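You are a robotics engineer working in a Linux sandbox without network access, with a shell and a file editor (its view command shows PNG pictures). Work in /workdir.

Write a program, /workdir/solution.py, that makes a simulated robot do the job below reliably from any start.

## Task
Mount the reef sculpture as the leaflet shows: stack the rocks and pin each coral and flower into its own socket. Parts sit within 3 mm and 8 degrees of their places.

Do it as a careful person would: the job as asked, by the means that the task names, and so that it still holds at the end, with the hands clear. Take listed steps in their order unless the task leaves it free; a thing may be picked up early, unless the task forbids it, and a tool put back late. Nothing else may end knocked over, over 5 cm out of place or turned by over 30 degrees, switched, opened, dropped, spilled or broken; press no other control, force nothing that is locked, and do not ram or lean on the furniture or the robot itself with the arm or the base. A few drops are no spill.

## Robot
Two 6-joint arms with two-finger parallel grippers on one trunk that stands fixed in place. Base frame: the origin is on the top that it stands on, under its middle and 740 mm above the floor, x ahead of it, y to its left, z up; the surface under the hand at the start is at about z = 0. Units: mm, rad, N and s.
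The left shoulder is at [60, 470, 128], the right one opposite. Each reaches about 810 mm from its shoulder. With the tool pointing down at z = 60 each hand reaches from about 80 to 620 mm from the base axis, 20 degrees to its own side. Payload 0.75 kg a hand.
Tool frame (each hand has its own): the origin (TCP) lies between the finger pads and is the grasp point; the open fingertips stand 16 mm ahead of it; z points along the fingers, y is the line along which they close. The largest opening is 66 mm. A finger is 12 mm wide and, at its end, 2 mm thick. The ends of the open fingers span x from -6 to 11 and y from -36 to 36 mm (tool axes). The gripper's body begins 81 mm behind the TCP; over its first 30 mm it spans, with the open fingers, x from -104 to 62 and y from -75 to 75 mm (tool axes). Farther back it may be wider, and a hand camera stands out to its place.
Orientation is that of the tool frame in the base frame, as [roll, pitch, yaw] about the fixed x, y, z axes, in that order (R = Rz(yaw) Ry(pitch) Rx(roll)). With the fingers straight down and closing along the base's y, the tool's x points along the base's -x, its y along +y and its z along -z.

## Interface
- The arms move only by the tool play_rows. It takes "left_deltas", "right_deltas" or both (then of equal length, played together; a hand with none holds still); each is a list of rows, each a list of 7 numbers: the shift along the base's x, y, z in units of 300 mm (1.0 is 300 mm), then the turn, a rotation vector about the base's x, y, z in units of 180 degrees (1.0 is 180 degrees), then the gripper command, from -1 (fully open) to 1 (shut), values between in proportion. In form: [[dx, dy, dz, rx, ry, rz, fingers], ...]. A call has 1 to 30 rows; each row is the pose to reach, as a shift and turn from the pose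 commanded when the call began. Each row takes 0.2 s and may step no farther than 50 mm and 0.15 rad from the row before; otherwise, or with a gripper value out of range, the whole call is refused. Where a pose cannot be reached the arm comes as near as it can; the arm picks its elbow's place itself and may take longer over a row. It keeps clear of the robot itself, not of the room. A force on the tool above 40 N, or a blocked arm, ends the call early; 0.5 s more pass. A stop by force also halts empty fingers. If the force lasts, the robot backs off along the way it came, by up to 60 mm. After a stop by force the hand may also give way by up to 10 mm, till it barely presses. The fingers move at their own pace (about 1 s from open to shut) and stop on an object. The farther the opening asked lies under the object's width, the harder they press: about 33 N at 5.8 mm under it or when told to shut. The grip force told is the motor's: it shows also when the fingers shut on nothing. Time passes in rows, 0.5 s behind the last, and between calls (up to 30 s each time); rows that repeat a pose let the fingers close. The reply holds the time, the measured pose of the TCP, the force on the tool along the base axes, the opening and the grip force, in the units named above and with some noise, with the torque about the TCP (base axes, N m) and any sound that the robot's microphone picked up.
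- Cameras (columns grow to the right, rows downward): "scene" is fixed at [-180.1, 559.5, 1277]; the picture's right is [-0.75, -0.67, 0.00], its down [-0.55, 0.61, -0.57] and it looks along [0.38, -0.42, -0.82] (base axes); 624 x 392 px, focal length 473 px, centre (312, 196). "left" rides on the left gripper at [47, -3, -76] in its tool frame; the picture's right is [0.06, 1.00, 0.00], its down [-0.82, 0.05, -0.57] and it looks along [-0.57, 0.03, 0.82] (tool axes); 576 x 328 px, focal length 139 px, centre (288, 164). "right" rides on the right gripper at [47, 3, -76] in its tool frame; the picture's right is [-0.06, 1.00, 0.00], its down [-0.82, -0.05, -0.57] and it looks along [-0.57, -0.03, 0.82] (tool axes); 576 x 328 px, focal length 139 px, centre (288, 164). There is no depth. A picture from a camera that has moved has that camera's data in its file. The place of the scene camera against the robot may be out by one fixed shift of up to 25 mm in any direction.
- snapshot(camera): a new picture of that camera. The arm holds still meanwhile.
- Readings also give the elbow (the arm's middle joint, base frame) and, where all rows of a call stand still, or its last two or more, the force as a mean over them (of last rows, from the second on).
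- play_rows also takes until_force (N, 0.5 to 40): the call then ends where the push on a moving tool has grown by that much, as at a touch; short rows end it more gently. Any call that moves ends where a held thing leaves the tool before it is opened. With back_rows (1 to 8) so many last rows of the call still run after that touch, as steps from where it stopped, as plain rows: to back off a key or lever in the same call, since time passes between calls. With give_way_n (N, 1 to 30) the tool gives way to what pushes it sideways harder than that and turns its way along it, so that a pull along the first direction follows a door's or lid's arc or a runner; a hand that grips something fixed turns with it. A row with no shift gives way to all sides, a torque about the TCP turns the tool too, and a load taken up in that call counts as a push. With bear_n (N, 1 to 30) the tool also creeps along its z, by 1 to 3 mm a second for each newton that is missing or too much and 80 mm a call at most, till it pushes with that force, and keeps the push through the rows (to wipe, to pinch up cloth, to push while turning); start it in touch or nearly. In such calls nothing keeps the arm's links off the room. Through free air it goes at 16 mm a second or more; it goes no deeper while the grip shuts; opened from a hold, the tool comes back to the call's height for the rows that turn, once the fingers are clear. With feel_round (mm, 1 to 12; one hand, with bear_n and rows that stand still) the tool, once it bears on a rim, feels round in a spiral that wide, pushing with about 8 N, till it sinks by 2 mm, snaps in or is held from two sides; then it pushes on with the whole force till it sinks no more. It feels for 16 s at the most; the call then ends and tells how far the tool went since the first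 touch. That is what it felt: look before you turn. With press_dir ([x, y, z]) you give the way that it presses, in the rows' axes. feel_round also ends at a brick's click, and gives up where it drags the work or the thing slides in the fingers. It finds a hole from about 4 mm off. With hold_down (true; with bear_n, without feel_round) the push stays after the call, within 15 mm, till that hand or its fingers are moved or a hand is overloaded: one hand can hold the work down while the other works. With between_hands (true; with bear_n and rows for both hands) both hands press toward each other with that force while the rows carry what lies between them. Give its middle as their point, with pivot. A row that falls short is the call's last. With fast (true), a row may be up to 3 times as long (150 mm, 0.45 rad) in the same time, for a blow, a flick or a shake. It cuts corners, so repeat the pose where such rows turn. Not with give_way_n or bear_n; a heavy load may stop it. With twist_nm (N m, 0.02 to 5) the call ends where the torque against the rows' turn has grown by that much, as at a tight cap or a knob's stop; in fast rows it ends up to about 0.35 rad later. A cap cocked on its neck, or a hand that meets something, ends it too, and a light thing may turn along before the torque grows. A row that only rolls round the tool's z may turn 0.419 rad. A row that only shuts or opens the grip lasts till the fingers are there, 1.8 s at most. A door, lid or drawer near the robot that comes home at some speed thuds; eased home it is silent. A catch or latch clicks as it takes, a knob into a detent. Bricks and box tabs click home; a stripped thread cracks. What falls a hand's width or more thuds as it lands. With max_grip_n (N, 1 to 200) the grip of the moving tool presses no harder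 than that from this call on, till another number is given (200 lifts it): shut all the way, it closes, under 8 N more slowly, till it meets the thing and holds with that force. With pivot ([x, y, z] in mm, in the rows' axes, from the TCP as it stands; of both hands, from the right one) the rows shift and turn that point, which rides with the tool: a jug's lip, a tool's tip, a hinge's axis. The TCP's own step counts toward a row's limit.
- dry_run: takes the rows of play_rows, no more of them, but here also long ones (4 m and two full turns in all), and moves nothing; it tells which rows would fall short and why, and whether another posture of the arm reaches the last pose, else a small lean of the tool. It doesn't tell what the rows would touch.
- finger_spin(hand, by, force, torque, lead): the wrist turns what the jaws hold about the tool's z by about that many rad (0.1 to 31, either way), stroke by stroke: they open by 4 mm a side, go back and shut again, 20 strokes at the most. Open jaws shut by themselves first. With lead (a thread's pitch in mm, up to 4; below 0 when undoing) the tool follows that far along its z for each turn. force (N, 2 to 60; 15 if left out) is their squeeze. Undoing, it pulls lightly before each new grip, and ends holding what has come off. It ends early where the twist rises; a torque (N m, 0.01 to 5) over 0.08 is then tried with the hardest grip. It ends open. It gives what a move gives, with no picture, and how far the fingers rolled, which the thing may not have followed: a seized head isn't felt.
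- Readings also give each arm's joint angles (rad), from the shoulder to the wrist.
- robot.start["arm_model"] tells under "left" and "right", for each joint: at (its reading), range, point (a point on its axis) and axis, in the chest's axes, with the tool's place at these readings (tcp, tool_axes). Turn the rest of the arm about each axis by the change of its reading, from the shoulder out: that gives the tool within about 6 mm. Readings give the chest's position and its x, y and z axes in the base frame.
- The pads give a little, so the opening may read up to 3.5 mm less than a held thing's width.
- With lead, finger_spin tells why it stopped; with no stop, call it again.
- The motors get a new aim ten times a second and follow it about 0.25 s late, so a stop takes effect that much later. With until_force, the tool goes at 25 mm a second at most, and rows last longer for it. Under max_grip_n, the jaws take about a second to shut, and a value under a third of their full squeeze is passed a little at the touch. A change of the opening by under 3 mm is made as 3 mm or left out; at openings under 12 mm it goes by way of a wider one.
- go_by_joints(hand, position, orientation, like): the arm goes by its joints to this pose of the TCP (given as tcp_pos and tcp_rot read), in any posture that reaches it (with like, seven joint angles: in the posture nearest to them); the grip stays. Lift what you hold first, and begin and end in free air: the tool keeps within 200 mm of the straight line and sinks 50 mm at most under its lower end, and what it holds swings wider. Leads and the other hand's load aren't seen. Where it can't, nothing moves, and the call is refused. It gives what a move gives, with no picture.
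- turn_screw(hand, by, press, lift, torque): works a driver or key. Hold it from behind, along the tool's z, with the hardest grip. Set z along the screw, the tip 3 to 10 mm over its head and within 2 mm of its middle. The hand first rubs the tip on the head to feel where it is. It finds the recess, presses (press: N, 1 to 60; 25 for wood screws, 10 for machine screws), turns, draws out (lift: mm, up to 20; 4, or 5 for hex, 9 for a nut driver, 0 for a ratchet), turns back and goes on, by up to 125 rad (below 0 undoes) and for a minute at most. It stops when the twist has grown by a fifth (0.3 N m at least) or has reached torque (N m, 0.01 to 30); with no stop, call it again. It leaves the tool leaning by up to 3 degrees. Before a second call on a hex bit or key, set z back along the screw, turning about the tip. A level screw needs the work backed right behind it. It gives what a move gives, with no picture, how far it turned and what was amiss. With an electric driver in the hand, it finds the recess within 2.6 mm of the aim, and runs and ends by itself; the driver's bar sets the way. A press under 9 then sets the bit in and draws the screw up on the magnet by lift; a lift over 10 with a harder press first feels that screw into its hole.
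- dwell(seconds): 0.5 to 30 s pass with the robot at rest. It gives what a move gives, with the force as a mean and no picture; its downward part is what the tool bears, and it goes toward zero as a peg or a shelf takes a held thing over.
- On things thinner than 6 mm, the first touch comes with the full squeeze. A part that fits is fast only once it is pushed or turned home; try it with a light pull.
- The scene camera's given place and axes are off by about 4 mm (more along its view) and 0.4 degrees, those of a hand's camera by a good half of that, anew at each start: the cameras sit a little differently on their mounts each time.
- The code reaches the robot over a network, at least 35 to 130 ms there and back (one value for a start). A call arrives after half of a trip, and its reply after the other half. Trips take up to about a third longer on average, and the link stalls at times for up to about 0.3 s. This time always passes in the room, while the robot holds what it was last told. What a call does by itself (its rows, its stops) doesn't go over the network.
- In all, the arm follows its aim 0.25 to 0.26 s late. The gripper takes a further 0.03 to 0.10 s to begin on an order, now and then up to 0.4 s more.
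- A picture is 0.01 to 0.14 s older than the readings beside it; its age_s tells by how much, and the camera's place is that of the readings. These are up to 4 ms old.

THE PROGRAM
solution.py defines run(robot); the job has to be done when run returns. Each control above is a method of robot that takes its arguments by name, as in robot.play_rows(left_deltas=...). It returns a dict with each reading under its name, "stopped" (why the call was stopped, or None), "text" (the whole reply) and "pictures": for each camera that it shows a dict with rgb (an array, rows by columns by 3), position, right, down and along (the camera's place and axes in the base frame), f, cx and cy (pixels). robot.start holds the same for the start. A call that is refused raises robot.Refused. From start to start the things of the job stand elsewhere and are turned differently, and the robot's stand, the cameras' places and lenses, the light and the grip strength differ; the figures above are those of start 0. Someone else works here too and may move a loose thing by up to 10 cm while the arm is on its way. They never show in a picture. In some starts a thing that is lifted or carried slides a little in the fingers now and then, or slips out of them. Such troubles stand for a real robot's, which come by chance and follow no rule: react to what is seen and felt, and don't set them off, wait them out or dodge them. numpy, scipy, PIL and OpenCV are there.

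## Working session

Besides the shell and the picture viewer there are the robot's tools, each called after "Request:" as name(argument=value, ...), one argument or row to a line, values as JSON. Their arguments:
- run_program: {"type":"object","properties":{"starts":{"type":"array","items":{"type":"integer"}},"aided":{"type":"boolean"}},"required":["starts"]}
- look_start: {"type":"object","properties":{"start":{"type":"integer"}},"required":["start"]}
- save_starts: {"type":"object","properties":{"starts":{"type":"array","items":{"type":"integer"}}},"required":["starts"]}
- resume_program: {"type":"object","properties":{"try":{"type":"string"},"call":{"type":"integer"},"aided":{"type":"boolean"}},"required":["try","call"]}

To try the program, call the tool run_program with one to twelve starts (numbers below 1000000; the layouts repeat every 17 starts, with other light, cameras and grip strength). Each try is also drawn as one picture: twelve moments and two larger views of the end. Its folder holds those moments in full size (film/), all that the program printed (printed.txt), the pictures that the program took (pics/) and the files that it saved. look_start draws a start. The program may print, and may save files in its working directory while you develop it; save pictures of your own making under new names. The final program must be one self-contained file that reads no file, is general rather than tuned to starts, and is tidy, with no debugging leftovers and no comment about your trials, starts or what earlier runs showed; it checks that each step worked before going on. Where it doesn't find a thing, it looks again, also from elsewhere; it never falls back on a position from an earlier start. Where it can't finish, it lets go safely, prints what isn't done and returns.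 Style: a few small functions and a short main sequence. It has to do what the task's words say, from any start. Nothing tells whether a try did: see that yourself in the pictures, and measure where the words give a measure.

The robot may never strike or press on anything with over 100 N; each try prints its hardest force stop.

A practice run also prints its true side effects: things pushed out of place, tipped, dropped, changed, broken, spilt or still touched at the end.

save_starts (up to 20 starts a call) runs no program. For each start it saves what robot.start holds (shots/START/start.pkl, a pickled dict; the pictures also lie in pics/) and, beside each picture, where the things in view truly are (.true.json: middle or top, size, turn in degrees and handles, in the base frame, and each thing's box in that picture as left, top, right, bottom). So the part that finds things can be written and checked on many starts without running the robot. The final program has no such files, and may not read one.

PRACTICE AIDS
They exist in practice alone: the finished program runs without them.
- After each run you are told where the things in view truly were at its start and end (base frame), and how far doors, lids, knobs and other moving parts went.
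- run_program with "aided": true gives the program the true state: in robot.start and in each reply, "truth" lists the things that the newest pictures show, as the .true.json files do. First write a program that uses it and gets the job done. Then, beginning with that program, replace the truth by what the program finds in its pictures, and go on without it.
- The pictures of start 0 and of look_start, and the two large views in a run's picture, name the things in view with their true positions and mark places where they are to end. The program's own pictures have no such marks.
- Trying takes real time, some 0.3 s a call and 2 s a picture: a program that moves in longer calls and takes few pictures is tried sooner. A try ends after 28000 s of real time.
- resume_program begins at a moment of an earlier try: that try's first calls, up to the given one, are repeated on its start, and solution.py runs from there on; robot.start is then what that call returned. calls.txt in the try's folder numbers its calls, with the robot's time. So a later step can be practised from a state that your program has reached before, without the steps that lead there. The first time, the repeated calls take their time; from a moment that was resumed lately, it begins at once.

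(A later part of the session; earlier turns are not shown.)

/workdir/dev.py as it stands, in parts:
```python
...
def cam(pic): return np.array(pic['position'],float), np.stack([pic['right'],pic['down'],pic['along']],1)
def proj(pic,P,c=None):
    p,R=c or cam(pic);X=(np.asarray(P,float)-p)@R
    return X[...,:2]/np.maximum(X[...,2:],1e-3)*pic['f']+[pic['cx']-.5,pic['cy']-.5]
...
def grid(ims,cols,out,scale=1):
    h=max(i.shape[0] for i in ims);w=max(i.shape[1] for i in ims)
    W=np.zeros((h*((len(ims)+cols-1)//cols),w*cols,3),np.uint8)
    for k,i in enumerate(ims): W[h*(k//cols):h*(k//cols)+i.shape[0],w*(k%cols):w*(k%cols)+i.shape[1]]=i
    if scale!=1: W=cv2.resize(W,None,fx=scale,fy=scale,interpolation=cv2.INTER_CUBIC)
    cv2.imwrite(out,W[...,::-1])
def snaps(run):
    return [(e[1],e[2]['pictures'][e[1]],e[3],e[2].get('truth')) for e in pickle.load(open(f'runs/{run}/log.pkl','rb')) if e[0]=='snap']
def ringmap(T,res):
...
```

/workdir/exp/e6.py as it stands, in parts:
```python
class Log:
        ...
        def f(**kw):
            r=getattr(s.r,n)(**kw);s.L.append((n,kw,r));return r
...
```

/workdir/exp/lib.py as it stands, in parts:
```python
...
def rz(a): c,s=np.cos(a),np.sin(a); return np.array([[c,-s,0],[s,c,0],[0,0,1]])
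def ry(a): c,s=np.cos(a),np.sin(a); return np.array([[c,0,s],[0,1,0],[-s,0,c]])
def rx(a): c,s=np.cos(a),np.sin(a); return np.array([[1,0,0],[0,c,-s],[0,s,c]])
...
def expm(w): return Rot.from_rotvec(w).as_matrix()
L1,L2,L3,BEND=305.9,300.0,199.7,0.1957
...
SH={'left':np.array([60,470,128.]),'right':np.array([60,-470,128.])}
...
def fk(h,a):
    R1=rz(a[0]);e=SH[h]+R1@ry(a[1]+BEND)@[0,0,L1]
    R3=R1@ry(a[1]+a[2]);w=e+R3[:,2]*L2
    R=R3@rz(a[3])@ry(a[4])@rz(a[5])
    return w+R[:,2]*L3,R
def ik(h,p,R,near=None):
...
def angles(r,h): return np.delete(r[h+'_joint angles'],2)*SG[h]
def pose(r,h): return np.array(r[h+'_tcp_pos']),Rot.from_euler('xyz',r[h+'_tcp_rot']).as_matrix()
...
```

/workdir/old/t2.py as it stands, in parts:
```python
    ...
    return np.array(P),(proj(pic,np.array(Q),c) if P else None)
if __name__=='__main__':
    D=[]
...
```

```bash
cd /workdir; ls -l --time-style=full-iso runs/006_start*/{log.pkl,solution.py} | awk '{print $7,$9}'; head -c 1500 runs/006_start0/out.txt; grep -h gbj runs/006*/out.txt; python -c "
from dev import *
S=snaps('006_start14')
grid([p['rgb'][::-1,::-1] for c,p,r,t in S if c=='right'],4,'v/a.png',0.8)
"
```

```text
06:28:46.485605980 runs/006_start0/log.pkl
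06:27:07.667773432 runs/006_start0/solution.py
06:28:45.773606012 runs/006_start14/log.pkl
06:27:07.455538480 runs/006_start14/solution.py
06:29:00.893605333 runs/006_start15/log.pkl
06:27:24.449609664 runs/006_start15/solution.py
06:28:42.917606140 runs/006_start2/log.pkl
06:27:07.912965774 runs/006_start2/solution.py
06:28:47.809605920 runs/006_start7/log.pkl
06:27:07.269874080 runs/006_start7/solution.py
06:29:06.709605071 runs/006_start9/log.pkl
06:27:23.915740405 runs/006_start9/solution.py
gbj left t 0.8 p [396.6 471.2 275.4] err [ 0.5  0.  -2.1] [-0.    0.29 -0.07] F [-0.1, 0.3, 1.9] w 66.0 0.2
gbj right t 1.6 p [ 323.  -338.4  282.1] err [ 0.1  0.2 -1.1] [-0.    0.34 -0.  ] F [0.4, 0.1, 2.8] w 66.0 0.0
 left t 3.0 p [302.  471.1 255.1] err [ 2.   1.1 -4.9] [ 0.21  1.09 -0.04] F [3.0, -0.6, 2.2] w 66.0 0.1
 right t 4.6 p [ 302.6 -470.3  254.9] err [ 2.6 -0.3 -5.1] [-0.09  1.32  0.09] F [2.8, 0.6, 2.8] w 66.0 0.1
 left t 6.2 p [396.9 472.2 223.1] err [-3.1  2.2 -6.9] [ 0.21  1.32 -0.03] F [-4.5, 1.1, -2.4] w 66.0 0.0
 left t 8.0 p [470.4 431.4 209.4] err [  0.4   1.4 -10.6] [0.17 1.87 0.2 ] F [5.0, -0.2, 1.4] w 66.0 0.0
 left t 10.5 p [417.2 401.2 203.1] err [-2.8  1.2 -6.9] [ 0.34  1.21 -0.08] F [-4.2, 2.9, -1.5] w 66.0 0.0
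 left t 14.8 p [300.4 420.4 195.7] err [ 0.4  0.4 -4.3] [0.27 0.7  0.34] F [2.5, 0.0, 0.4] w 66.0 0.0
 left t 17.5 p [270.6 331.5 186.7] err [ 0.6  1.5 -3.3] [0.8  0.87 0.71] F [3.6, -1.8, 1.3] w 66.0 0.0
 left t 20.9 p [230.6 263.7 184.6] err [ 0.6  3.7 -5.4] [0.56 0.7  0.04] F [-2.8, 3.4, -1.7] w 66.0 0.1
 left t 23.6 p [327.9 268.9 162.8] err [-2.1 -1.1 -7.2] [ 1.06  1.55 -0.65] F [1.9, -1.6, -0.1] w 66.0 0.1
 left t 27.4 p [416.  250.2 172.2] err [-4.   0.2 -7.8] [0.73 0.85 0.  ] F [-4.4, 1.7, -2.0] w 66.0 0.0
 left t 30.3 p [431.  231.6 188.5] err [  1.    1.6 -11.5] [ 0.94  1.46 -0.16] F [4.3, -3.2, 0.9] w 66.0 0.0
 left t 32.7 p [339.5 124.9 161.3] err [-0.5  4.9 -8.7] [1.06 0.6  0.51] F [-3.7, 4.0, 0.2] w 66.0 0.0
 left t 35.4 p [29gbj left t 0.8 p [396.6 471.2 275.4] err [ 0.5  0.  -2.1] [-0.    0.29 -0.07] F [-0.1, 0.3, 1.9] w 66.0 0.2
gbj right t 1.6 p [ 323.  -338.4  282.1] err [ 0.1  0.2 -1.1] [-0.    0.34 -0.  ] F [0.4, 0.1, 2.8] w 66.0 0.0
gbj left t 0.8 p [350.5  40.  212.8] err [ 0.1 -0.6 -7.2] [ 0.69  0.51 -0.01] F [2.4, -2.4, 2.4] w 66.0 0.1
gbj right t 1.6 p [ 288.6 -303.5  302.7] err [ 0.7  0.1 -0.9] [-0.11 -0.    0.  ] F [0.8, 1.3, 3.2] w 66.0 0.1
gbj left t 0.8 p [396.8 468.4 293.8] err [ 0.7 -0.5 -1.9] [-0.11  0.29 -0.12] F [0.0, -0.5, 1.7] w 66.0 0.1
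gbj right t 1.6 p [ 261.1 -369.1  303.1] err [-0.2 -0.3 -0.5] [-0.06  0.29  0.  ] F [0.2, -0.4, 2.4] w 66.0 0.2
gbj left t 0.8 p [396.2 470.7 268.5] err [ 0.3 -0.2 -1.7] [ 0.    0.29 -0.  ] F [1.0, 0.2, 1.7] w 66.1 0.1
gbj right t 1.5 p [ 388.1 -458.2  274.9] err [ 0.5 -0.1 -1.8] [-0.    0.29 -0.  ] F [-0.3, 0.1, 1.2] w 66.1 0.1
gbj left t 0.8 p [287.8   1.5 209.5] err [  0.3  -1.2 -10. ] [ 1.04  0.62 -0.02] F [3.3, -5.2, 2.2] w 66.0 0.0
gbj right t 1.6 p [ 355.6 -360.2  277.2] err [ 0.5  0.1 -1.4] [-0.12  0.17  0.  ] F [0.3, 0.2, 2.7] w 66.0 0.0
gbj left t 0.8 p [286.8  20.8 214.3] err [ 0.1  0.1 -6. ] [ 0.69  0.45 -0.01] F [0.0, -1.2, 2.2] w 66.0 0.0
gbj right t 1.7 p [ 314.2 -276.5  327.4] err [ 0.2  0.7 -1.7] [-0.17  0.29  0.12] F [0.4, 0.8, 3.0] w 66.0 0.0
```

View /workdir/v/a.png

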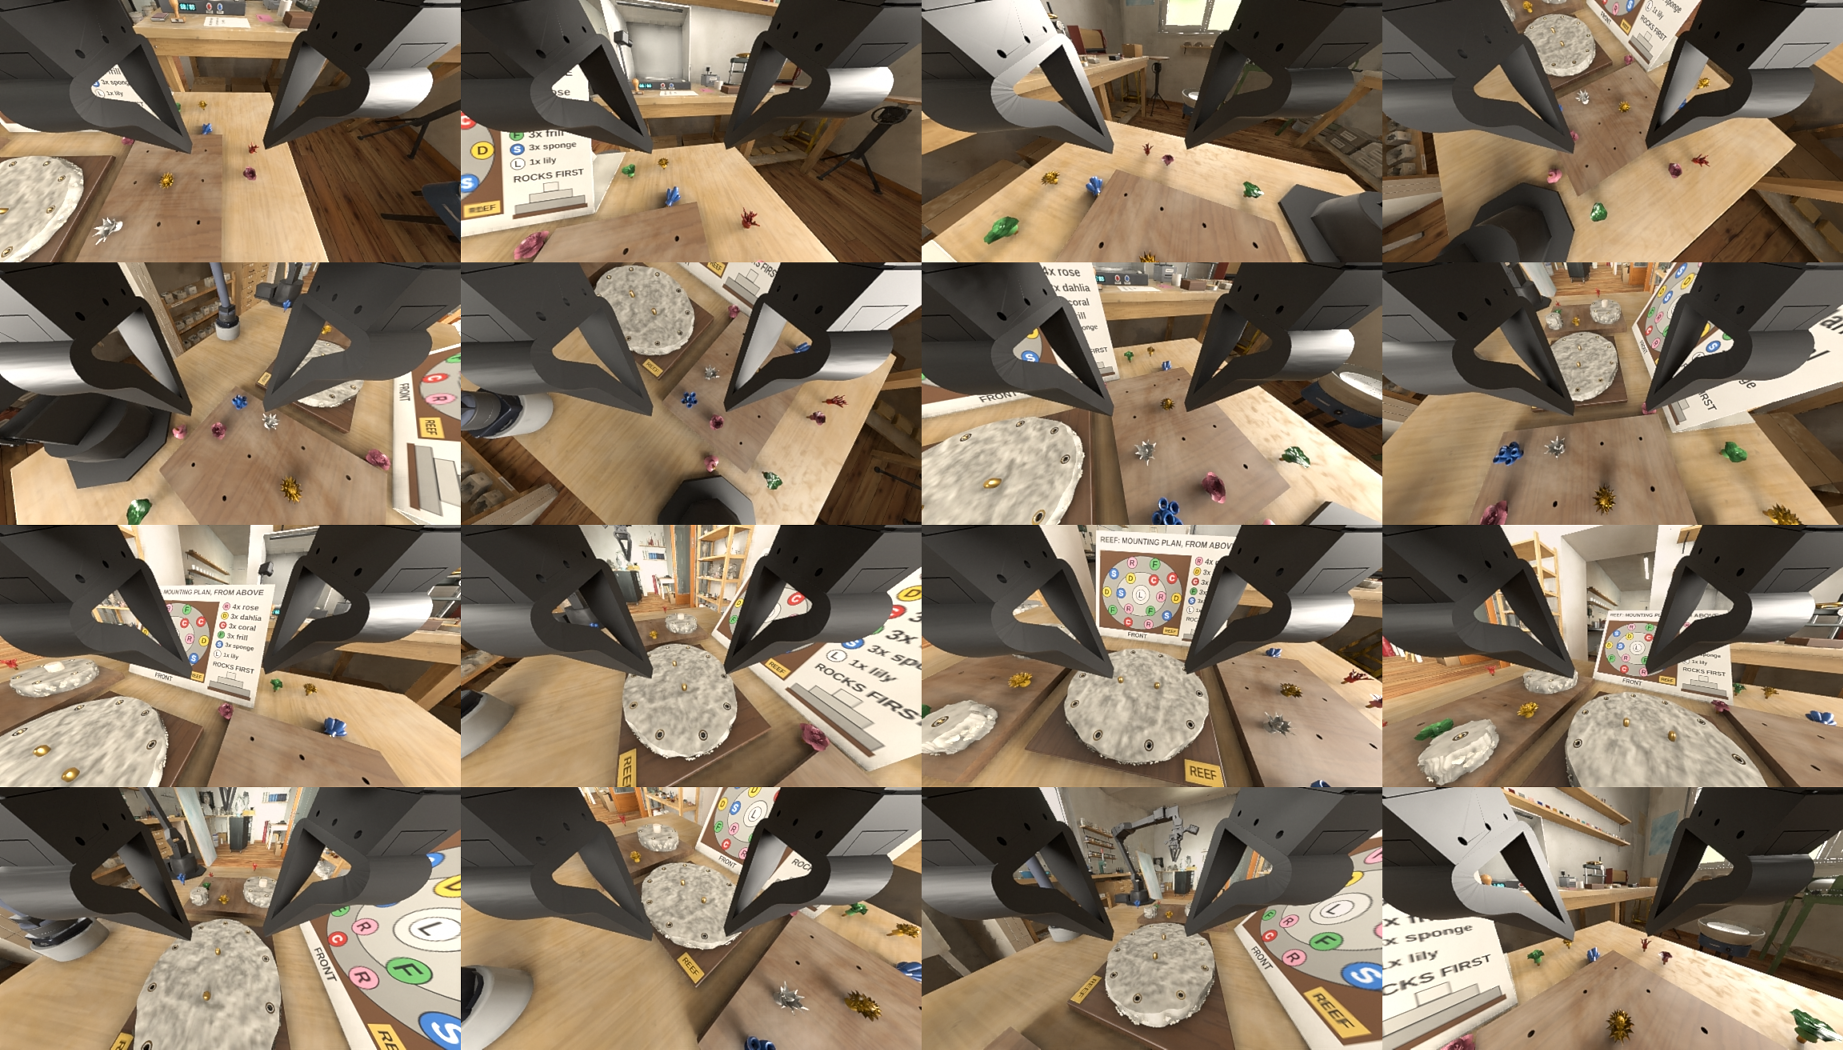

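```bash
cd /workdir; cat runs/006_start0/pics/*5_left.json | head -c 600; echo; cat > cal1.py <<'EOF'
from dev import *
import sys,time
from scipy.optimize import least_squares
from scipy.sparse.csgraph import connected_components
from scipy.sparse import coo_matrix
def load(run):
    L=pickle.load(open(f'runs/{run}/log.pkl','rb'));st=L[0][1];M={}
    for h in SH:
        p,R=pose(st,h);c=cam(st['pictures'][h]);M[h]=(R.T@(c[0]-p),R.T@Rot.from_matrix(c[1]).as_matrix())
    V=[]
    for e in L:
        if e[0]=='snap' and e[1]!='scene':
            h=e[1];pic=e[2]['pictures'][h];c=cam(pic);R=Rot.from_matrix(c[1]).as_matrix()@M[h][1].T
            V.append(dict(h=h,pic=pic,q=ik(h,c[0]-R@M[h][0],R,angles(e[3],h)),truth=e[2].get('truth'),M=M[h]))
    return V
def grav(h,a):
    R1=rz(a[0]);e=SH[h]+R1@ry(a[1]+BEND)@[0,0,L1];R3=R1@ry(a[1]+a[2]);w=e+R3[:,2]*L2;R4=R3@rz(a[3]);R=R4@ry(a[4])@rz(a[5])
    P,A=[SH[h],SH[h],e,w,w,w],[R1[:,2],R1[:,1],R1[:,1],R3[:,2],R4[:,1],R[:,2]]
    M=[(1,0.8,(SH[h]+e)/2+(e-SH[h])*.2),(2,0.9,(e+w)/2),(5,0.8,w+R@[-15,0,85])]
    return np.array([sum(np.cross(c-P[j],[0,0,-9.81*m])@A[j] for k,m,c in M if k>=j) for j in range(6)])/1000
SIG=np.r_[[.05]*6,[6,6,2],[1.5]*3,[.004]*3,[.002]*6]
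def campose(v,x):
    x=x.reshape(2,-1)[int(v['h']=='right')]*SIG
    p,R=fk(v['h'],v['q']+x[:6]+x[15:21]*v['g'])
    return p+x[6:9]+R@(v['M'][0]+x[9:12]),R@expm(x[12:15])@v['M'][1]
FREE=np.zeros((328,576),np.uint8)
cv2.fillPoly(FREE,[np.array([(3,3),(572,3),(572,135),(420,135),(330,120),(322,135),(360,280),(210,280),(254,135),(246,120),(156,135),(3,135)])],1)
def rays(v,uv): 
    pic=v['pic'];d=np.c_[(uv-[pic['cx']-.5,pic['cy']-.5])/pic['f'],np.ones(len(uv))];return d/np.linalg.norm(d,axis=1)[:,None]
def features(v,c,res=1.5):
    g=np.arange(-420,420,res);X,Y=np.meshgrid(c[0][0]+g,c[0][1]+g)
    P=np.dstack([X,Y,X*0+30]);uv=proj(v['pic'],P,c).astype(np.float32)
    ok=cv2.remap(FREE,uv,None,cv2.INTER_NEAREST)*(np.hypot(X-c[0][0],Y-c[0][1])<1.7*(c[0][2]-30))*((P-c[0])@c[1][:,2]>0)
    T=cv2.remap(v['pic']['rgb'],uv,None,cv2.INTER_CUBIC)[...,1]
    K,D=cv2.SIFT_create(contrastThreshold=0.01,sigma=1.6).detectAndCompute(T,cv2.erode(ok.astype(np.uint8),np.ones((9,9))))
    pt=np.array([k.pt for k in K])-0.25;sz=np.array([k.size for k in K])*res
    W=np.c_[c[0][:2]-420+pt*res,np.full(len(pt),30)]
    s=sz<20
    return W[s],rays(v,proj(v['pic'],W[s],c)),np.sqrt(D[s]/D[s].sum(1)[:,None]),np.array([k.angle for k in K])[s]
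def match(F,gate=70):
    off=np.cumsum([0]+[len(f[0]) for f in F]);E=[]
    for i,a in enumerate(F):
        for j,b in enumerate(F[:i]):
            S=a[2]@b[2].T
            S[(np.linalg.norm(a[0][:,None]-b[0],axis=2)>gate)|(np.cos(np.radians(a[3][:,None]-b[3]))<0.9)]=0
            k=S.argmax(1);top=np.sort(S,1)[:,-2:];d=np.sqrt(2-2*np.minimum(top,1))
            ok=(S.argmax(0)[k]==np.arange(len(k)))&(d[:,1]<0.75*d[:,0])&(d[:,1]<0.42)
            E+=[(off[i]+m,off[j]+k[m]) for m in np.flatnonzero(ok)]
    return np.array(E),np.repeat(np.arange(len(F)),np.diff(off))
def tri(C,D,t,w=None):
    w=np.ones(len(t)) if w is None else w
    N=(np.eye(3)-D[:,:,None]*D[:,None])*w[:,None,None];n=t.max()+1
    A=np.zeros((n,3,3));b=np.zeros((n,3));np.add.at(A,t,N);np.add.at(b,t,np.einsum('nij,nj->ni',N,C))
    return np.linalg.solve(A+1e-9*np.eye(3),b[...,None])[...,0]
def world(V,x,vi,d):
    c=[campose(v,x) for v in V];C=np.array([k[0] for k in c])[vi];R=np.array([k[1] for k in c])[vi]
    return C,np.einsum('nij,nj->ni',R,d)
def calibrate(V,log=print):
    for v in V: v['g']=grav(v['h'],v['q'])
    x=np.zeros(2*len(SIG));t0=time.time()
    F=[features(v,campose(v,x)) for v in V];E,vi=match(F);d=np.vstack([f[1] for f in F]);log('feat',len(d),'match',len(E),time.time()-t0)
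    def epi(x):
        C,D=world(V,x,vi,d);a,b=E.T;B=C[a]-C[b];n1=np.cross(B,D[a]);n2=np.cross(B,D[b])
        return np.einsum('ni,ni->n',n1,D[b])/np.sqrt((n1**2).sum(1)+(n2**2).sum(1))
    for s in (.02,.005,.002):
        x=least_squares(lambda x:np.r_[epi(x)/s,x*.5],x,loss='cauchy',max_nfev=15).x;e=abs(epi(x));log(s,np.median(e),(e<.004).mean())
    E=E[e<.004]
    _,lab=connected_components(coo_matrix((np.ones(len(E)),E.T),(len(d),)*2),directed=False)
    keep=np.bincount(lab)[lab]>=3
    for s in (.003,.0015):
        t=np.unique(lab[keep],return_inverse=True)[1];k=np.flatnonzero(keep)
        C,D=world(V,x,vi[k],d[k]);w=1/np.linalg.norm(tri(C,D,t)[t]-C,axis=1)
        def res(x):
            C,D=world(V,x,vi[k],d[k]);U=tri(C,D,t,w*w)[t]-C
            return np.cross(U,D)/np.linalg.norm(U,axis=1)[:,None]
        x=least_squares(lambda x:np.r_[res(x).ravel()/s,x*.7],x,loss='soft_l1',max_nfev=10).x
        e=np.linalg.norm(res(x),axis=1);log(s,len(k),t.max(),np.median(e),(e<.004).mean())
        keep[k[e>.005]]=False;keep&=np.bincount(lab,keep)[lab]>=3
    C,D=world(V,x,vi[k],d[k]);P=tri(C,D,t,w*w);log('time',time.time()-t0)
    return x,P[np.bincount(t,e>.004)==0]
if __name__=='__main__':
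    import matplotlib
    for run in sys.argv[1:]:
        V=load(run);x,P=calibrate(V)
        for r in x.reshape(2,-1)*SIG: print(np.degrees(r[:6]),r[6:12],np.degrees(r[12:15]),np.degrees(r[15:]))
        for name,m in (('base',(abs(P[:,2]-42)<8)&(abs(P[:,0]-350)<80)&(abs(P[:,1]+40)<100)),('mid',(abs(P[:,2]-51)<8)&(abs(P[:,0]-445)<50)&(abs(P[:,1]-250)<70)),('table',abs(P[:,2])<8),('board',abs(P[:,2]-20)<5)):
            A=np.c_[(P[m,:2]-[350,0])/100,np.ones(m.sum())];c=np.linalg.lstsq(A,P[m,2])[0];print(name,m.sum(),np.median(P[m,2]),c,np.median(abs(A@c-P[m,2])))
        pickle.dump((x,P),open(f'v/{run}.cal','wb'))
EOF
sed -i '/import matplotlib/d' cal1.py; python cal1.py 006_start0 006_start14
```

```text
{"position": [345.2, 269.6, 196.3], "right": [-0.7441, 0.668, -0.0099], "down": [0.2269, 0.2666, 0.9367], "along": [0.6283, 0.6948, -0.35], "f": 138.7, "cx": 288.0, "cy": 164.0, "age_s": 0.085}
feat 22046 match 18244 16.27034878730774
0.02 0.0007914734876029184 0.954341153255865
0.005 0.0007864940444873098 0.9546700285025214
0.002 0.0007830103222144823 0.9547796535847402
0.003 5931 986 0.0013329422127876115 0.9259821278030687
0.0015 5621 941 0.0012413833278604358 0.9742038783134673
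time 23.747864484786987
[ 0.15 -0.56 -0.59 -2.35 -3.01 -0.54] [ 0.4   2.35 -1.54  1.52  1.82 -0.92] [ 0.02 -0.34 -0.03] [-0.    0.01  0.05 -0.27 -0.24 -0.01]
[-1.72 -0.51  0.08  3.36 -0.81  0.61] [-1.65 -2.27  1.75  0.03  0.53  1.29] [ 0.27 -0.15 -0.01] [ 0.   -0.01 -0.02 -0.08 -0.12 -0.01]
base 427 44.548565800138626 [ 0.86 -0.11 44.47] 0.12648738652119107
mid 89 56.513346502968666 [ 1.96 -0.26 55.16] 0.3102785553752341
table 67 1.3928171727314578 [ 1.22 -0.14  3.07] 0.5955302375944744
board 77 22.73842473505247 [ 0.25 -0.21 22.48] 0.7304871287404886
feat 23202 match 20623 17.41157031059265
0.02 0.0005797537578225463 0.9622266401590457
0.005 0.0005690426752121227 0.9624205983610532
0.002 0.000568130786166468 0.9622751297095475
0.003 6972 1235 0.000977038049437919 0.9571141709695926
0.0015 6770 1205 0.0009403227789347261 0.9853766617429838
time 27.251700162887573
[-0.48  0.33 -0.17 -0.11 -1.43  0.38] [-0.05 -0.21  1.3  -2.47  0.29  3.17] [ 0.14  0.11 -0.  ] [-0.   -0.01  0.11  0.11 -0.14  0.  ]
[ 0.08  0.34  0.18 -1.76  0.68 -1.12] [-1.56  1.08 -1.05  3.38 -1.86  0.98] [ 0.   -0.1   0.02] [-0.   -0.01 -0.02  0.02  0.13  0.01]
base 558 39.036164851759025 [-0.61  0.34 39.19] 0.0991919813733908
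mid 90 50.20980666963953 [-0.49  0.33 49.79] 0.27768460907199355
table 106 -3.6719246862952133 [-0.47  0.35 -2.29] 0.717868005775965
board 186 16.11516924025826 [ 0.    0.26 17.11] 0.48500609083171753
```

```bash
cd /workdir; python - <<'EOF'
import re
s=open('cal1.py').read()
s=s.replace("for s in (.003,.0015):","for s,sz in ((.003,1e3),(.002,4),(.0015,1.5),(.0015,1)):")
s=s.replace("""        def res(x):
            C,D=world(V,x,vi[k],d[k]);U=tri(C,D,t,w*w)[t]-C
            return np.cross(U,D)/np.linalg.norm(U,axis=1)[:,None]
        x=least_squares(lambda x:np.r_[res(x).ravel()/s,x*.7],x,loss='soft_l1',max_nfev=10).x
        e=np.linalg.norm(res(x),axis=1)""","""        z=tri(C,D,t,w*w)[:,2];lev=LEV[abs(z[:,None]-LEV).argmin(1)];fl=abs(z-lev)<2*sz
        def res(x):
            C,D=world(V,x,vi[k],d[k]);P=tri(C,D,t,w*w);U=P[t]-C
            return np.cross(U,D)/np.linalg.norm(U,axis=1)[:,None],(P[:,2]-lev)[fl]
        def f(x):
            a,b=res(x);return np.r_[a.ravel()/s,b/sz,x*.7]
        r=least_squares(f,x,loss='soft_l1',max_nfev=8);x=r.x
        e=np.linalg.norm(res(x)[0],axis=1)""")
s=s.replace("def calibrate","LEV=np.array([0,20,42,52.6])\ndef calibrate")
open('cal1.py','w').write(s)
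EOF
export OMP_NUM_THREADS=1 OPENBLAS_NUM_THREADS=1; (python cal1.py 006_start0 006_start14 006_start2 > v/o1.txt &  python cal1.py 006_start7 006_start9 006_start15 > v/o2.txt; wait); cat v/o1.txt v/o2.txt | grep -v "^0.0[02][ 5]" | cut -c1-170
```

```text
feat 22046 match 18244 18.711735010147095
0.002 0.000783020792616168 0.9547796535847402
0.003 5931 986 0.00133291995385127 0.9259821278030687
0.002 5621 941 0.0012402962757124244 0.9738480697384807
0.0015 5612 940 0.0012400871835855907 0.9750534568781183
0.0015 5612 940 0.0012440270166921832 0.975231646471846
time 27.634116888046265
[ 0.17 -0.42 -0.67 -2.35 -2.98 -0.54] [ 0.25  2.6  -3.96  1.56  1.88 -0.98] [ 0.03 -0.35 -0.03] [ 0.    0.    0.05 -0.27 -0.26 -0.  ]
[-1.73 -0.42  0.01  3.36 -0.81  0.61] [-1.7  -2.16 -0.77  0.04  0.48  1.33] [ 0.26 -0.15 -0.01] [ 0.   -0.01 -0.01 -0.08 -0.12 -0.01]
base 433 41.849805929108484 [ 0.81 -0.1  41.77] 0.12451374198025889
mid 89 53.74212344355405 [ 1.24 -0.07 52.7 ] 0.3346893216362048
table 71 -1.069406420050242 [ 1.26 -0.11  0.58] 0.6721528039897695
board 86 20.453590412145424 [ 0.54 -0.19 20.01] 0.7138353722951667
feat 23202 match 20623 20.080806732177734
0.002 0.0005681282345448318 0.9622751297095475
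0.003 6972 1235 0.000976996822894967 0.9571141709695926
0.002 6770 1205 0.000945273519175231 0.9849335302806499
0.0015 6765 1205 0.0009456938520364507 0.985809312638581
0.0015 6765 1205 0.000949500061623461 0.9856614929785662
time 28.67872905731201
[-0.49  0.1  -0.05 -0.12 -1.4   0.38] [ 0.34 -0.58  2.38 -2.41  0.33  2.98] [ 0.16  0.11 -0.  ] [-0.   -0.    0.09  0.04 -0.16 -0.  ]
[ 0.12  0.33  0.23 -1.76  0.67 -1.11] [-0.8   0.89  2.65  3.34 -1.69  0.77] [ 0.05 -0.09  0.02] [ 0.    0.   -0.02 -0.01  0.1   0.01]
base 561 42.107981093413095 [-0.59  0.15 42.17] 0.09814166344371955
mid 92 52.7706541073064 [-0.21  0.21 52.42] 0.2934542080204636
table 102 -0.24676722424219738 [-0.34  0.22  0.45] 0.5814980995149528
board 223 19.555529175556703 [-0.24  0.12 19.82] 0.45276509008615307
feat 26016 match 17000 23.418156623840332
0.002 0.0008891457387054601 0.9432941176470588
0.003 6062 1061 0.001436561055498037 0.9209831738700099
0.002 5724 1012 0.0013541663687496501 0.9757162823200559
0.0015 5712 1010 0.0013416583165693384 0.9770658263305322
0.0015 5712 1010 0.001351475864457617 0.9758403361344538
time 31.066648960113525
[-1.24 -0.15 -0.19  0.09 -1.13  0.13] [-1.21  1.52  4.67  1.77  0.98 -0.56] [-0.1   0.25 -0.02] [ 0.    0.01 -0.15  0.01  0.07  0.05]
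[-0.78 -0.13 -0.1  -0.55  3.09 -0.84] [-0.42 -1.33  9.01 -1.33 -0.44 -2.21] [-0.03  0.34  0.  ] [ 0.   -0.   -0.    0.05 -0.03  0.04]
base 2 41.86823964056002 [ 57.39 -56.34  34.08] 2.1316282072803006e-14
mid 2 49.96002533714608 [-37.79  15.65  25.69] 2.4868995751603507e-14
table 19 7.574716375297161 [-0.06 -0.    7.42] 0.20816208908978862
board 4 20.98162439471683 [-0.54 -0.51 19.23] 0.6402568250916474
feat 22772 match 18043 19.165969610214233
0.002 0.0005638145287113163 0.9596519425816106
0.003 6705 1233 0.0009431281893406944 0.9606263982102908
0.002 6509 1208 0.0008951268954836858 0.9895529267168536
0.0015 6509 1208 0.000893235645495613 0.9893992932862191
0.0015 6508 1208 0.0008956966091650232 0.989858635525507
time 27.48736548423767
[ 0.19  0.2  -0.13  0.16  1.83 -1.35] [-0.62 -0.68 -0.51 -0.39  0.79 -3.01] [-0.08 -0.03 -0.02] [ 0.   -0.01 -0.05 -0.1  -0.02 -0.  ]
[ 0.61 -0.08 -0.13 -1.24 -0.03 -2.2 ] [-2.44  0.56 -0.61  0.46  2.07 -1.85] [ 0.19 -0.05 -0.04] [-0.   -0.01 -0.    0.04 -0.02 -0.  ]
base 526 41.97470101982475 [ 0.26 -0.13 41.94] 0.11739281490171649
mid 125 52.78778565222664 [ 0.34 -0.03 52.6 ] 0.22197145848166855
table 213 -0.08651516666485792 [ 0.24 -0.09  0.22] 0.568324476626795
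board 150 20.018911481216797 [ 0.4  -0.06 19.86] 0.4251680224762371
feat 20667 match 19565 16.160856246948242
0.002 0.0006327079788408307 0.961104012266803
0.003 6419 1074 0.0010758731480037878 0.9440722854027107
0.002 6163 1041 0.0010264676256536893 0.9857212396560117
0.0015 6153 1041 0.0010263415192909608 0.987485779294653
0.0015 6150 1041 0.0010264542949264322 0.9878048780487805
time 24.748542547225952
[-0.49  0.05  0.09  0.02 -0.71 -1.65] [-1.69  1.67  0.54  2.89  0.64 -1.18] [ 0.05 -0.   -0.02] [-0.    0.01 -0.02 -0.01 -0.   -0.01]
[-1.58 -0.65  1.19  3.79  1.15 -3.52] [ 0.22 -1.83  0.82  2.59 -0.07 -6.87] [-0.19  0.16 -0.01] [ 0.    0.02 -0.11 -0.05  0.14  0.05]
base 522 41.94010149875926 [-0.08 -0.08 41.91] 0.11959221590193891
mid 94 52.6338524141965 [ 0.52  0.17 51.69] 0.30042112607145555
table 85 0.3072540635463161 [ 0.25 -0.12  0.57] 0.6961889393502638
board 130 20.365144309394218 [ 0.57 -0.24 19.48] 0.5806841118558097
feat 24636 match 13114 21.07431173324585
0.002 0.0008538572879839661 0.9243556504499009
0.003 5223 1021 0.0013507756149311006 0.9213095921883975
0.002 4910 968 0.0012571932305862053 0.9775967413441955
0.0015 4906 968 0.0012511237573483377 0.978189971463514
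0.0015 4906 968 0.0012573586200303262 0.9773746432939258
time 27.336124897003174
[-0.7  -0.05  0.37  1.53 -0.4  -0.28] [-1.18 -1.75  0.92  0.61 -0.9  -0.97] [ 0.14 -0.07  0.01] [ 0.    0.02  0.06 -0.17 -0.21 -0.  ]
[ 0.98  0.41  0.4  -3.73  1.21  2.67] [-0.24  2.55  2.58  0.97  2.74 -3.25] [ 0.12  0.11 -0.02] [-0.   -0.02 -0.01  0.08  0.17  0.02]
base 440 42.108941473498476 [-0.45 -0.01 42.13] 0.13079352009182443
mid 103 52.24929269656058 [ 0.01 -0.02 52.22] 0.3200861303113669
table 96 0.037386486656351595 [-0.32 -0.13  0.44] 0.9076735599824692
board 119 19.70918445470478 [ 0.32  0.04 19.77] 0.6633449233256954
```

```bash
cd /workdir; cat > cal2.py <<'EOF'
from cal1 import *
import cal1,os
def prep(run):
    f=f'v/{run}.trk'
    if os.path.exists(f): return pickle.load(open(f,'rb'))
    V=load(run)
    for v in V: v['g']=grav(v['h'],v['q'])
    x,_=pickle.load(open(f'v/{run}.cal','rb'))
    F=[features(v,campose(v,x)) for v in V];E,vi=match(F,25);d=np.vstack([f[1] for f in F])
    C,D=world(V,x,vi,d);a,b=E.T;B=C[a]-C[b];n1=np.cross(B,D[a]);n2=np.cross(B,D[b])
    E=E[abs(np.einsum('ni,ni->n',n1,D[b])/np.sqrt((n1**2).sum(1)+(n2**2).sum(1)))<.004]
    _,lab=connected_components(coo_matrix((np.ones(len(E)),E.T),(len(d),)*2),directed=False)
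    keep=np.bincount(lab)[lab]>=3
    for i in range(2):
        t=np.unique(lab[keep],return_inverse=True)[1];k=np.flatnonzero(keep)
        C,D=world(V,x,vi[k],d[k]);U=tri(C,D,t)[t]-C;w=1/np.linalg.norm(U,axis=1);e=np.linalg.norm(np.cross(U,D),axis=1)*w
        if i==0: keep[k[e>.006]]=False;keep&=np.bincount(lab,keep)[lab]>=3
    for v in V: v.pop('pic')
    o=(V,vi[k],d[k],t,w,x);pickle.dump(o,open(f,'wb'));return o
NAMES=dict(off=(0,6,.05),shift=(6,9,8),mount=(9,12,2.5),mrot=(12,15,.004),sag=(15,21,.003),tilt=(21,23,.01),len=(23,26,3),gain=(26,32,.01),lash=(32,38,.005),f=(38,40,.01))
def cp(v,x):
    h=v['h'];x=x[int(h=='right')];a=v['q']+x[:6]+x[15:21]*v['g']+x[26:32]*v['q']+x[32:38]*v['dir']
    R1=rz(a[0]);e=R1@ry(a[1]+BEND)@[0,0,L1+x[23]];R3=R1@ry(a[1]+a[2]);w=e+R3[:,2]*(L2+x[24])
    R=R3@rz(a[3])@ry(a[4])@rz(a[5]);p=w+R[:,2]*(L3+x[25]);T=rx(x[21])@ry(x[22]);p=T@p+SH[h];R=T@R
    return p+x[6:9]+R@(v['M'][0]+x[9:12]),R@expm(x[12:15])@v['M'][1]
if __name__=='__main__':
  for run in sys.argv[1:]:
    V,vi,d,t,w,x0=prep(run);print(run,len(t))
    for i,v in enumerate(V): v['dir']=np.sign(v['q']-V[i-1]['q'])
    hand=np.array([v['h']=='right' for v in V]).astype(int)[vi]
    base=['off','shift','mount','mrot']
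    for extra in ([],['tilt'],['tilt','sag'],['tilt','len'],['tilt','gain'],['tilt','lash'],['tilt','f'],['sag'],['len'],['gain']):
        idx=np.concatenate([np.arange(*NAMES[n][:2]) for n in base+extra]);sg=np.concatenate([[NAMES[n][2]]*(NAMES[n][1]-NAMES[n][0]) for n in base+extra])
        def full(y):
            X=np.zeros((2,40));X[:,idx]=y.reshape(2,-1)*sg;return X
        def res(y):
            X=full(y);c=[cp(v,X) for v in V];C=np.array([k[0] for k in c])[vi]
            dd=d*np.c_[1+X[hand,38],1+X[hand,39],np.ones(len(d))];dd/=np.linalg.norm(dd,axis=1)[:,None]
            D=np.einsum('nij,nj->ni',np.array([k[1] for k in c])[vi],dd)
            P=tri(C,D,t,w*w);U=P[t]-C
            return np.cross(U,D)/np.linalg.norm(U,axis=1)[:,None],P
        X0=np.zeros((2,40));X0[:,:15]=(x0.reshape(2,-1)*SIG)[:,:15];y=(X0[:,idx]/sg).ravel()
        z=res(y)[1][:,2];dz=max(np.arange(-12,12,.5),key=lambda s:(abs(z[:,None]+s-LEV).min(1)<1.5).sum());z=z+dz
        lev=LEV[abs(z[:,None]-LEV).argmin(1)];fl=abs(z-lev)<2.5
        def f(y):
            a,P=res(y);return np.r_[a.ravel()/.0012,(P[:,2]-lev)[fl]/1,y*.7]
        r=least_squares(f,y,loss='soft_l1',max_nfev=8);X=full(r.x);a,P=res(r.x)
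        m=fl&(lev==42);A=np.c_[(P[m,:2]-[350,0])/100,np.ones(m.sum())];c=np.linalg.lstsq(A,P[m,2])[0]
        print(extra,round(r.cost),round(np.median(np.linalg.norm(a,axis=1))*1000,3),c,[round(float(np.median(P[fl&(lev==l),2])),2) for l in LEV],*[X[:,slice(*NAMES[n][:2])].ravel()*(57.3 if n not in('len','shift') else 1) for n in extra[-1:]+(['shift'] if extra==['tilt'] else [])])
EOF
export OMP_NUM_THREADS=1 OPENBLAS_NUM_THREADS=1; (python cal2.py 006_start0 006_start2 > v/o1.txt &  python cal2.py 006_start14 006_start9 > v/o2.txt; wait); cat v/o1.txt v/o2.txt | cut -c1-200
```

```text
006_start0 5679
[] 4790 1.241 [ 0.72 -0.12 41.7 ] [-0.89, 20.11, 41.87, 53.64]
['tilt'] 4763 1.24 [ 0.64 -0.11 41.73] [-0.61, 20.01, 41.87, 53.46] [-0.06  0.02  0.05  0.03] [ 0.25  2.53 -3.46 -1.7  -2.08 -0.62]
['tilt', 'sag'] 4745 1.232 [ 0.64 -0.08 41.73] [-0.66, 19.99, 41.86, 53.52] [ 0.    0.   -0.   -0.01 -0.    0.   -0.   -0.01 -0.01  0.   -0.01  0.  ]
['tilt', 'len'] 4723 1.215 [ 0.67 -0.1  41.73] [-0.83, 20.0, 41.88, 53.52] [ 0.21 -0.31  0.34 -0.07  0.01  0.17]
['tilt', 'gain'] 4668 1.208 [ 0.61 -0.09 41.76] [-0.56, 20.08, 41.89, 53.46] [ 0.01  0.02 -0.    0.08  0.05 -0.    0.02 -0.02 -0.   -0.02  0.06 -0.02]
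['tilt', 'lash'] 4597 1.181 [ 0.65 -0.13 41.73] [-0.56, 20.02, 41.86, 53.51] [ 0.02  0.01  0.01  0.    0.01 -0.01 -0.   -0.01 -0.   -0.02  0.01 -0.01]
['tilt', 'f'] 4754 1.235 [ 0.64 -0.11 41.73] [-0.63, 20.01, 41.87, 53.44] [-0.03 -0.03 -0.02 -0.03]
['sag'] 4770 1.235 [ 0.7  -0.09 41.71] [-0.93, 20.13, 41.86, 53.68] [-0.    0.   -0.   -0.01 -0.    0.   -0.   -0.01 -0.01  0.   -0.01  0.  ]
['len'] 4748 1.218 [ 0.74 -0.11 41.71] [-1.01, 20.12, 41.86, 53.71] [ 0.29 -0.39  0.39 -0.09  0.01  0.19]
['gain'] 4691 1.209 [ 0.68 -0.09 41.74] [-0.86, 20.17, 41.88, 53.64] [ 0.01  0.03  0.01  0.1   0.05  0.    0.03 -0.02  0.   -0.02  0.07 -0.02]
006_start2 5321
[] 7848 1.606 [ 0.23 -0.29 45.66] [4.33, 24.23, 45.73, 57.15]
['tilt'] 7776 1.606 [ 0.2  -0.29 45.55] [4.21, 24.15, 45.63, 57.03] [ 0.01  0.03 -0.02  0.02] [-1.2   1.28  3.71 -0.43 -1.09  8.07]
['tilt', 'sag'] 7812 1.612 [ 0.23 -0.28 45.52] [4.3, 24.24, 45.6, 57.12] [ 0.    0.01 -0.01  0.   -0.   -0.   -0.    0.    0.    0.   -0.   -0.  ]
['tilt', 'len'] 7595 1.58 [ 0.19 -0.31 45.49] [3.96, 23.93, 45.58, 56.9] [-0.11  0.12  0.23 -0.08  0.1   0.12]
['tilt', 'gain'] 7818 1.605 [ 0.22 -0.26 45.63] [4.32, 24.27, 45.71, 57.19] [ 0.01  0.   -0.02  0.   -0.    0.01  0.01 -0.    0.01 -0.   -0.01  0.01]
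['tilt', 'lash'] 7653 1.564 [ 0.19 -0.29 45.56] [4.27, 24.23, 45.64, 57.12] [ 0.01  0.   -0.01 -0.   -0.01 -0.    0.01 -0.01  0.01 -0.   -0.    0.  ]
['tilt', 'f'] 7731 1.594 [ 0.21 -0.3  45.56] [4.17, 24.12, 45.64, 57.02] [-0.02 -0.02 -0.02  0.01]
['sag'] 7882 1.614 [ 0.26 -0.27 45.61] [4.4, 24.31, 45.69, 57.24] [-0.    0.01 -0.01  0.   -0.   -0.   -0.    0.    0.    0.   -0.   -0.  ]
['len'] 7663 1.58 [ 0.22 -0.3  45.6 ] [4.1, 24.0, 45.68, 57.02] [-0.11  0.12  0.23 -0.08  0.1   0.12]
['gain'] 7886 1.602 [ 0.25 -0.25 45.73] [4.41, 24.36, 45.8, 57.29] [ 0.01  0.   -0.02  0.   -0.    0.01  0.01 -0.    0.01 -0.   -0.01  0.01]
006_start14 6972
[] 4384 0.99 [-0.51  0.06 42.06] [0.6, 19.63, 42.06, 52.67]
['tilt'] 4374 0.985 [-0.48  0.03 42.04] [0.59, 19.74, 42.04, 52.63] [-0.    0.01 -0.03 -0.02] [ 0.34 -0.54  2.36 -0.8   0.85  2.52]
['tilt', 'sag'] 4319 0.974 [-0.44  0.01 42.02] [0.58, 19.8, 42.04, 52.59] [ 0.    0.    0.01  0.   -0.01 -0.    0.   -0.    0.02 -0.01  0.01  0.  ]
['tilt', 'len'] 4331 0.973 [-0.43 -0.   42.01] [0.63, 19.83, 42.03, 52.58] [ 0.16  0.04 -0.02 -0.24  0.1  -0.07]
['tilt', 'gain'] 4299 0.965 [-0.44 -0.02 42.01] [0.61, 19.81, 42.03, 52.59] [-0.01  0.02  0.04 -0.02 -0.01  0.    0.02 -0.04 -0.05  0.02 -0.03  0.  ]
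['tilt', 'lash'] 4355 0.986 [-0.48  0.02 42.05] [0.74, 19.77, 42.05, 52.63] [ 0.   -0.   -0.01 -0.   -0.01  0.    0.    0.01  0.    0.    0.01 -0.  ]
['tilt', 'f'] 4370 0.985 [-0.47  0.01 42.04] [0.58, 19.78, 42.04, 52.59] [-0.01  0.01 -0.01  0.  ]
['sag'] 4351 0.974 [-0.52  0.05 42.06] [0.55, 19.62, 42.06, 52.68] [ 0.    0.    0.01  0.01 -0.01 -0.   -0.   -0.    0.02 -0.01  0.02  0.  ]
['len'] 4369 0.983 [-0.53  0.05 42.06] [0.49, 19.61, 42.06, 52.67] [ 0.21  0.01 -0.03 -0.4   0.11 -0.09]
['gain'] 4335 0.969 [-0.53  0.04 42.05] [0.63, 19.61, 42.06, 52.71] [-0.02  0.02  0.03 -0.03 -0.02  0.    0.02 -0.06 -0.08  0.02 -0.03  0.  ]
006_start9 6071
[] 4077 1.037 [-0.13 -0.14 41.9 ] [0.19, 20.37, 41.97, 52.66]
['tilt'] 4038 1.031 [-0.14 -0.03 41.98] [-0.11, 19.99, 41.99, 52.76] [-0.07 -0.09  0.22 -0.03] [-3.08  2.38  1.08  0.77 -2.05  1.12]
['tilt', 'sag'] 4001 1.02 [-0.15 -0.03 41.97] [0.06, 20.02, 41.99, 52.74] [-0.    0.   -0.01  0.   -0.01 -0.   -0.    0.02 -0.05 -0.03  0.07  0.  ]
['tilt', 'len'] 4015 1.018 [-0.13 -0.06 41.96] [0.13, 19.95, 41.99, 52.74] [ 0.15 -0.66 -0.09 -0.93 -0.67 -0.26]
['tilt', 'gain'] 3936 0.996 [-0.16 -0.1  41.97] [0.04, 19.92, 42.01, 52.67] [ 0.03  0.08 -0.01  0.04  0.06  0.   -0.08 -0.03 -0.09 -0.05 -0.12 -0.01]
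['tilt', 'lash'] 3945 1.004 [-0.16 -0.03 41.98] [-0.05, 19.99, 41.99, 52.72] [ 0.   -0.   -0.01 -0.01 -0.   -0.01  0.01  0.01 -0.    0.02 -0.02  0.  ]
['tilt', 'f'] 4025 1.027 [-0.12 -0.03 41.98] [0.13, 19.98, 41.99, 52.77] [-0.06 -0.07  0.05  0.  ]
['sag'] 4042 1.017 [-0.08 -0.14 41.89] [0.2, 20.39, 41.96, 52.65] [ 0.    0.   -0.02 -0.02 -0.01 -0.    0.    0.02 -0.07 -0.05  0.08  0.  ]
['len'] 4053 1.021 [-0.13 -0.16 41.88] [0.14, 20.36, 41.97, 52.7] [ 1.16  0.24  0.05  0.1   0.31 -0.42]
['gain'] 3994 1.005 [-0.1  -0.22 41.87] [0.12, 20.37, 41.97, 52.56] [ 0.06  0.18  0.06  0.08  0.11  0.01 -0.06  0.   -0.03 -0.02 -0.08 -0.01]
```

```bash
cd /workdir; python - <<'EOF'
s=open('cal2.py').read()
s=s.replace("if __name__","""def gn(f,x,n=6):
    for i in range(n):
        r=f(x);J=np.stack([(f(x+e*1e-4)-r)*1e4 for e in np.eye(len(x))],1);W=J.T/(1+r*r/2)
        x=x-np.linalg.solve(W@J+np.eye(len(x))*.5,W@r+x*.5)
    return x,np.log1p(f(x)**2/2).sum()+.25*x@x
if __name__""")
s=s.replace(",y*.7]","]").replace("r=least_squares(f,y,loss='soft_l1',max_nfev=8);X=full(r.x);a,P=res(r.x)","y,cost=gn(f,y);X=full(y);a,P=res(y)").replace("r.cost","cost")
s=s.replace("['sag'],['len'],['gain'])","['sag'],['len'],['gain'],['lash'])").replace("['tilt','sag'],['tilt','len'],['tilt','gain'],['tilt','lash'],['tilt','f'],","['f'],")
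open('cal2.py','w').write(s)
EOF
export OMP_NUM_THREADS=1 OPENBLAS_NUM_THREADS=1; (python cal2.py 006_start0 006_start2 > v/o1.txt &  python cal2.py 006_start14 006_start9 > v/o2.txt; wait); cat v/o1.txt v/o2.txt | cut -c1-200
```

```text
006_start0 5679
[] 4410 1.228 [ 0.73 -0.11 41.74] [-0.93, 20.21, 41.9, 53.73]
['tilt'] 4261 1.219 [-0.04  0.01 41.97] [-0.02, 19.97, 41.98, 52.85] [-0.29  0.31  0.29  0.38] [ 3.3   2.85 -0.43 -5.72 -2.72  1.12]
['f'] 4406 1.23 [ 0.72 -0.11 41.74] [-0.9, 20.22, 41.89, 53.73] [-0.01 -0.01 -0.04  0.01]
['sag'] 4363 1.215 [ 0.72 -0.07 41.76] [-0.92, 20.13, 41.9, 53.67] [ 0.    0.    0.06 -0.24 -0.24 -0.01  0.   -0.01 -0.01 -0.09 -0.13  0.01]
['len'] 4356 1.21 [ 0.78 -0.12 41.75] [-0.22, 20.53, 41.87, 53.55] [-5.02 -6.43 -1.5  -5.87 -5.64 -0.42]
['gain'] 4318 1.198 [ 0.73 -0.09 41.75] [-1.06, 20.19, 41.89, 53.71] [ 0.03  0.16  0.09  0.18  0.12  0.01  0.11  0.04 -0.01 -0.04  0.07 -0.02]
['lash'] 4250 1.182 [ 0.75 -0.15 41.72] [-0.89, 20.18, 41.87, 53.68] [ 0.02  0.02  0.01  0.    0.01 -0.01 -0.   -0.01 -0.   -0.02  0.01 -0.02]
006_start2 5321
[] 4397 1.375 [ 0.35 -0.12 42.  ] [-0.53, 19.36, 42.06, 52.81]
['tilt'] 4332 1.358 [-0.34  0.03 41.99] [-0.18, 19.62, 42.05, 52.81] [ 0.21  0.34 -0.07  0.58] [-2.75  1.99 -1.57  0.63 -0.56  0.69]
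['f'] 4355 1.35 [ 0.35 -0.12 42.  ] [-0.55, 19.36, 42.06, 52.8] [-0.03 -0.07  0.07  0.22]
['sag'] 4295 1.337 [ 0.39 -0.11 42.  ] [-0.28, 19.49, 42.05, 52.76] [ 0.    0.01 -0.19 -0.02  0.07  0.1   0.   -0.    0.02 -0.   -0.12  0.05]
['len'] 4370 1.368 [ 0.34 -0.15 41.99] [0.07, 19.71, 42.05, 52.52] [-5.65 -4.88 -1.4  -5.66 -5.67 -2.68]
['gain'] 4264 1.327 [ 0.32 -0.09 41.98] [-0.29, 19.4, 42.02, 52.92] [-0.17 -0.04  0.12 -0.12 -0.03 -0.04  0.07  0.02 -0.09 -0.08  0.02 -0.02]
['lash'] 4124 1.276 [ 0.35 -0.08 41.98] [-0.73, 19.33, 42.05, 52.94] [ 0.01 -0.04 -0.05 -0.02 -0.04 -0.02  0.01 -0.01  0.   -0.01  0.   -0.  ]
006_start14 6972
[] 4093 0.989 [-0.51  0.07 42.06] [0.6, 19.62, 42.06, 52.7]
['tilt'] 4029 0.978 [-0.13 -0.03 41.95] [0.4, 19.95, 41.99, 52.65] [-0.07 -0.16 -0.16 -0.23] [ 0.87 -0.25  1.27 -5.24  1.39  1.32]
['f'] 4084 0.986 [-0.51  0.08 42.06] [0.6, 19.61, 42.06, 52.7] [-0.02  0.03 -0.06 -0.06]
['sag'] 4033 0.966 [-0.54  0.08 42.08] [0.48, 19.59, 42.07, 52.72] [ 0.   -0.    0.12  0.05 -0.16  0.01  0.   -0.   -0.01  0.04  0.14  0.05]
['len'] 4075 0.982 [-0.53  0.08 42.03] [0.79, 19.71, 42.04, 52.64] [-2.14 -2.34  1.14 -2.82 -2.21 -0.21]
['gain'] 4037 0.958 [-0.58  0.05 42.05] [0.59, 19.59, 42.05, 52.76] [-0.04 -0.03 -0.05 -0.07 -0.06  0.    0.01 -0.13 -0.18 -0.03 -0.08  0.  ]
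['lash'] 4007 0.964 [-0.51  0.1  42.06] [0.66, 19.59, 42.04, 52.77] [ 0.   -0.01 -0.02 -0.   -0.01  0.    0.    0.01  0.01  0.    0.02 -0.01]
006_start9 6071
[] 3790 1.037 [-0.13 -0.14 41.89] [0.19, 20.36, 41.97, 52.65]
['tilt'] 3755 1.031 [-0.13 -0.03 41.97] [-0.11, 19.98, 41.99, 52.74] [-0.08 -0.1   0.21 -0.03] [-3.    2.44  1.02  0.8  -1.99  1.12]
['f'] 3776 1.026 [-0.1  -0.13 41.9 ] [0.23, 20.35, 41.96, 52.61] [-0.08 -0.1   0.05 -0.01]
['sag'] 3755 1.018 [-0.07 -0.13 41.89] [0.2, 20.39, 41.96, 52.63] [ 0.    0.01 -0.03 -0.07 -0.04 -0.04  0.    0.02 -0.1  -0.07  0.11  0.11]
['len'] 3765 1.02 [-0.13 -0.17 41.88] [0.06, 20.33, 41.97, 52.71] [ 1.69  0.72 -0.34  0.6   0.8  -3.75]
['gain'] 3713 1.004 [-0.1  -0.22 41.87] [0.12, 20.38, 41.97, 52.55] [ 0.06  0.18  0.06  0.08  0.11  0.01 -0.06  0.   -0.03 -0.02 -0.08 -0.01]
['lash'] 3698 1.001 [-0.11 -0.13 41.9 ] [0.13, 20.35, 41.97, 52.65] [ 0.    0.   -0.   -0.01  0.   -0.    0.01  0.01 -0.    0.02 -0.02 -0.  ]
```

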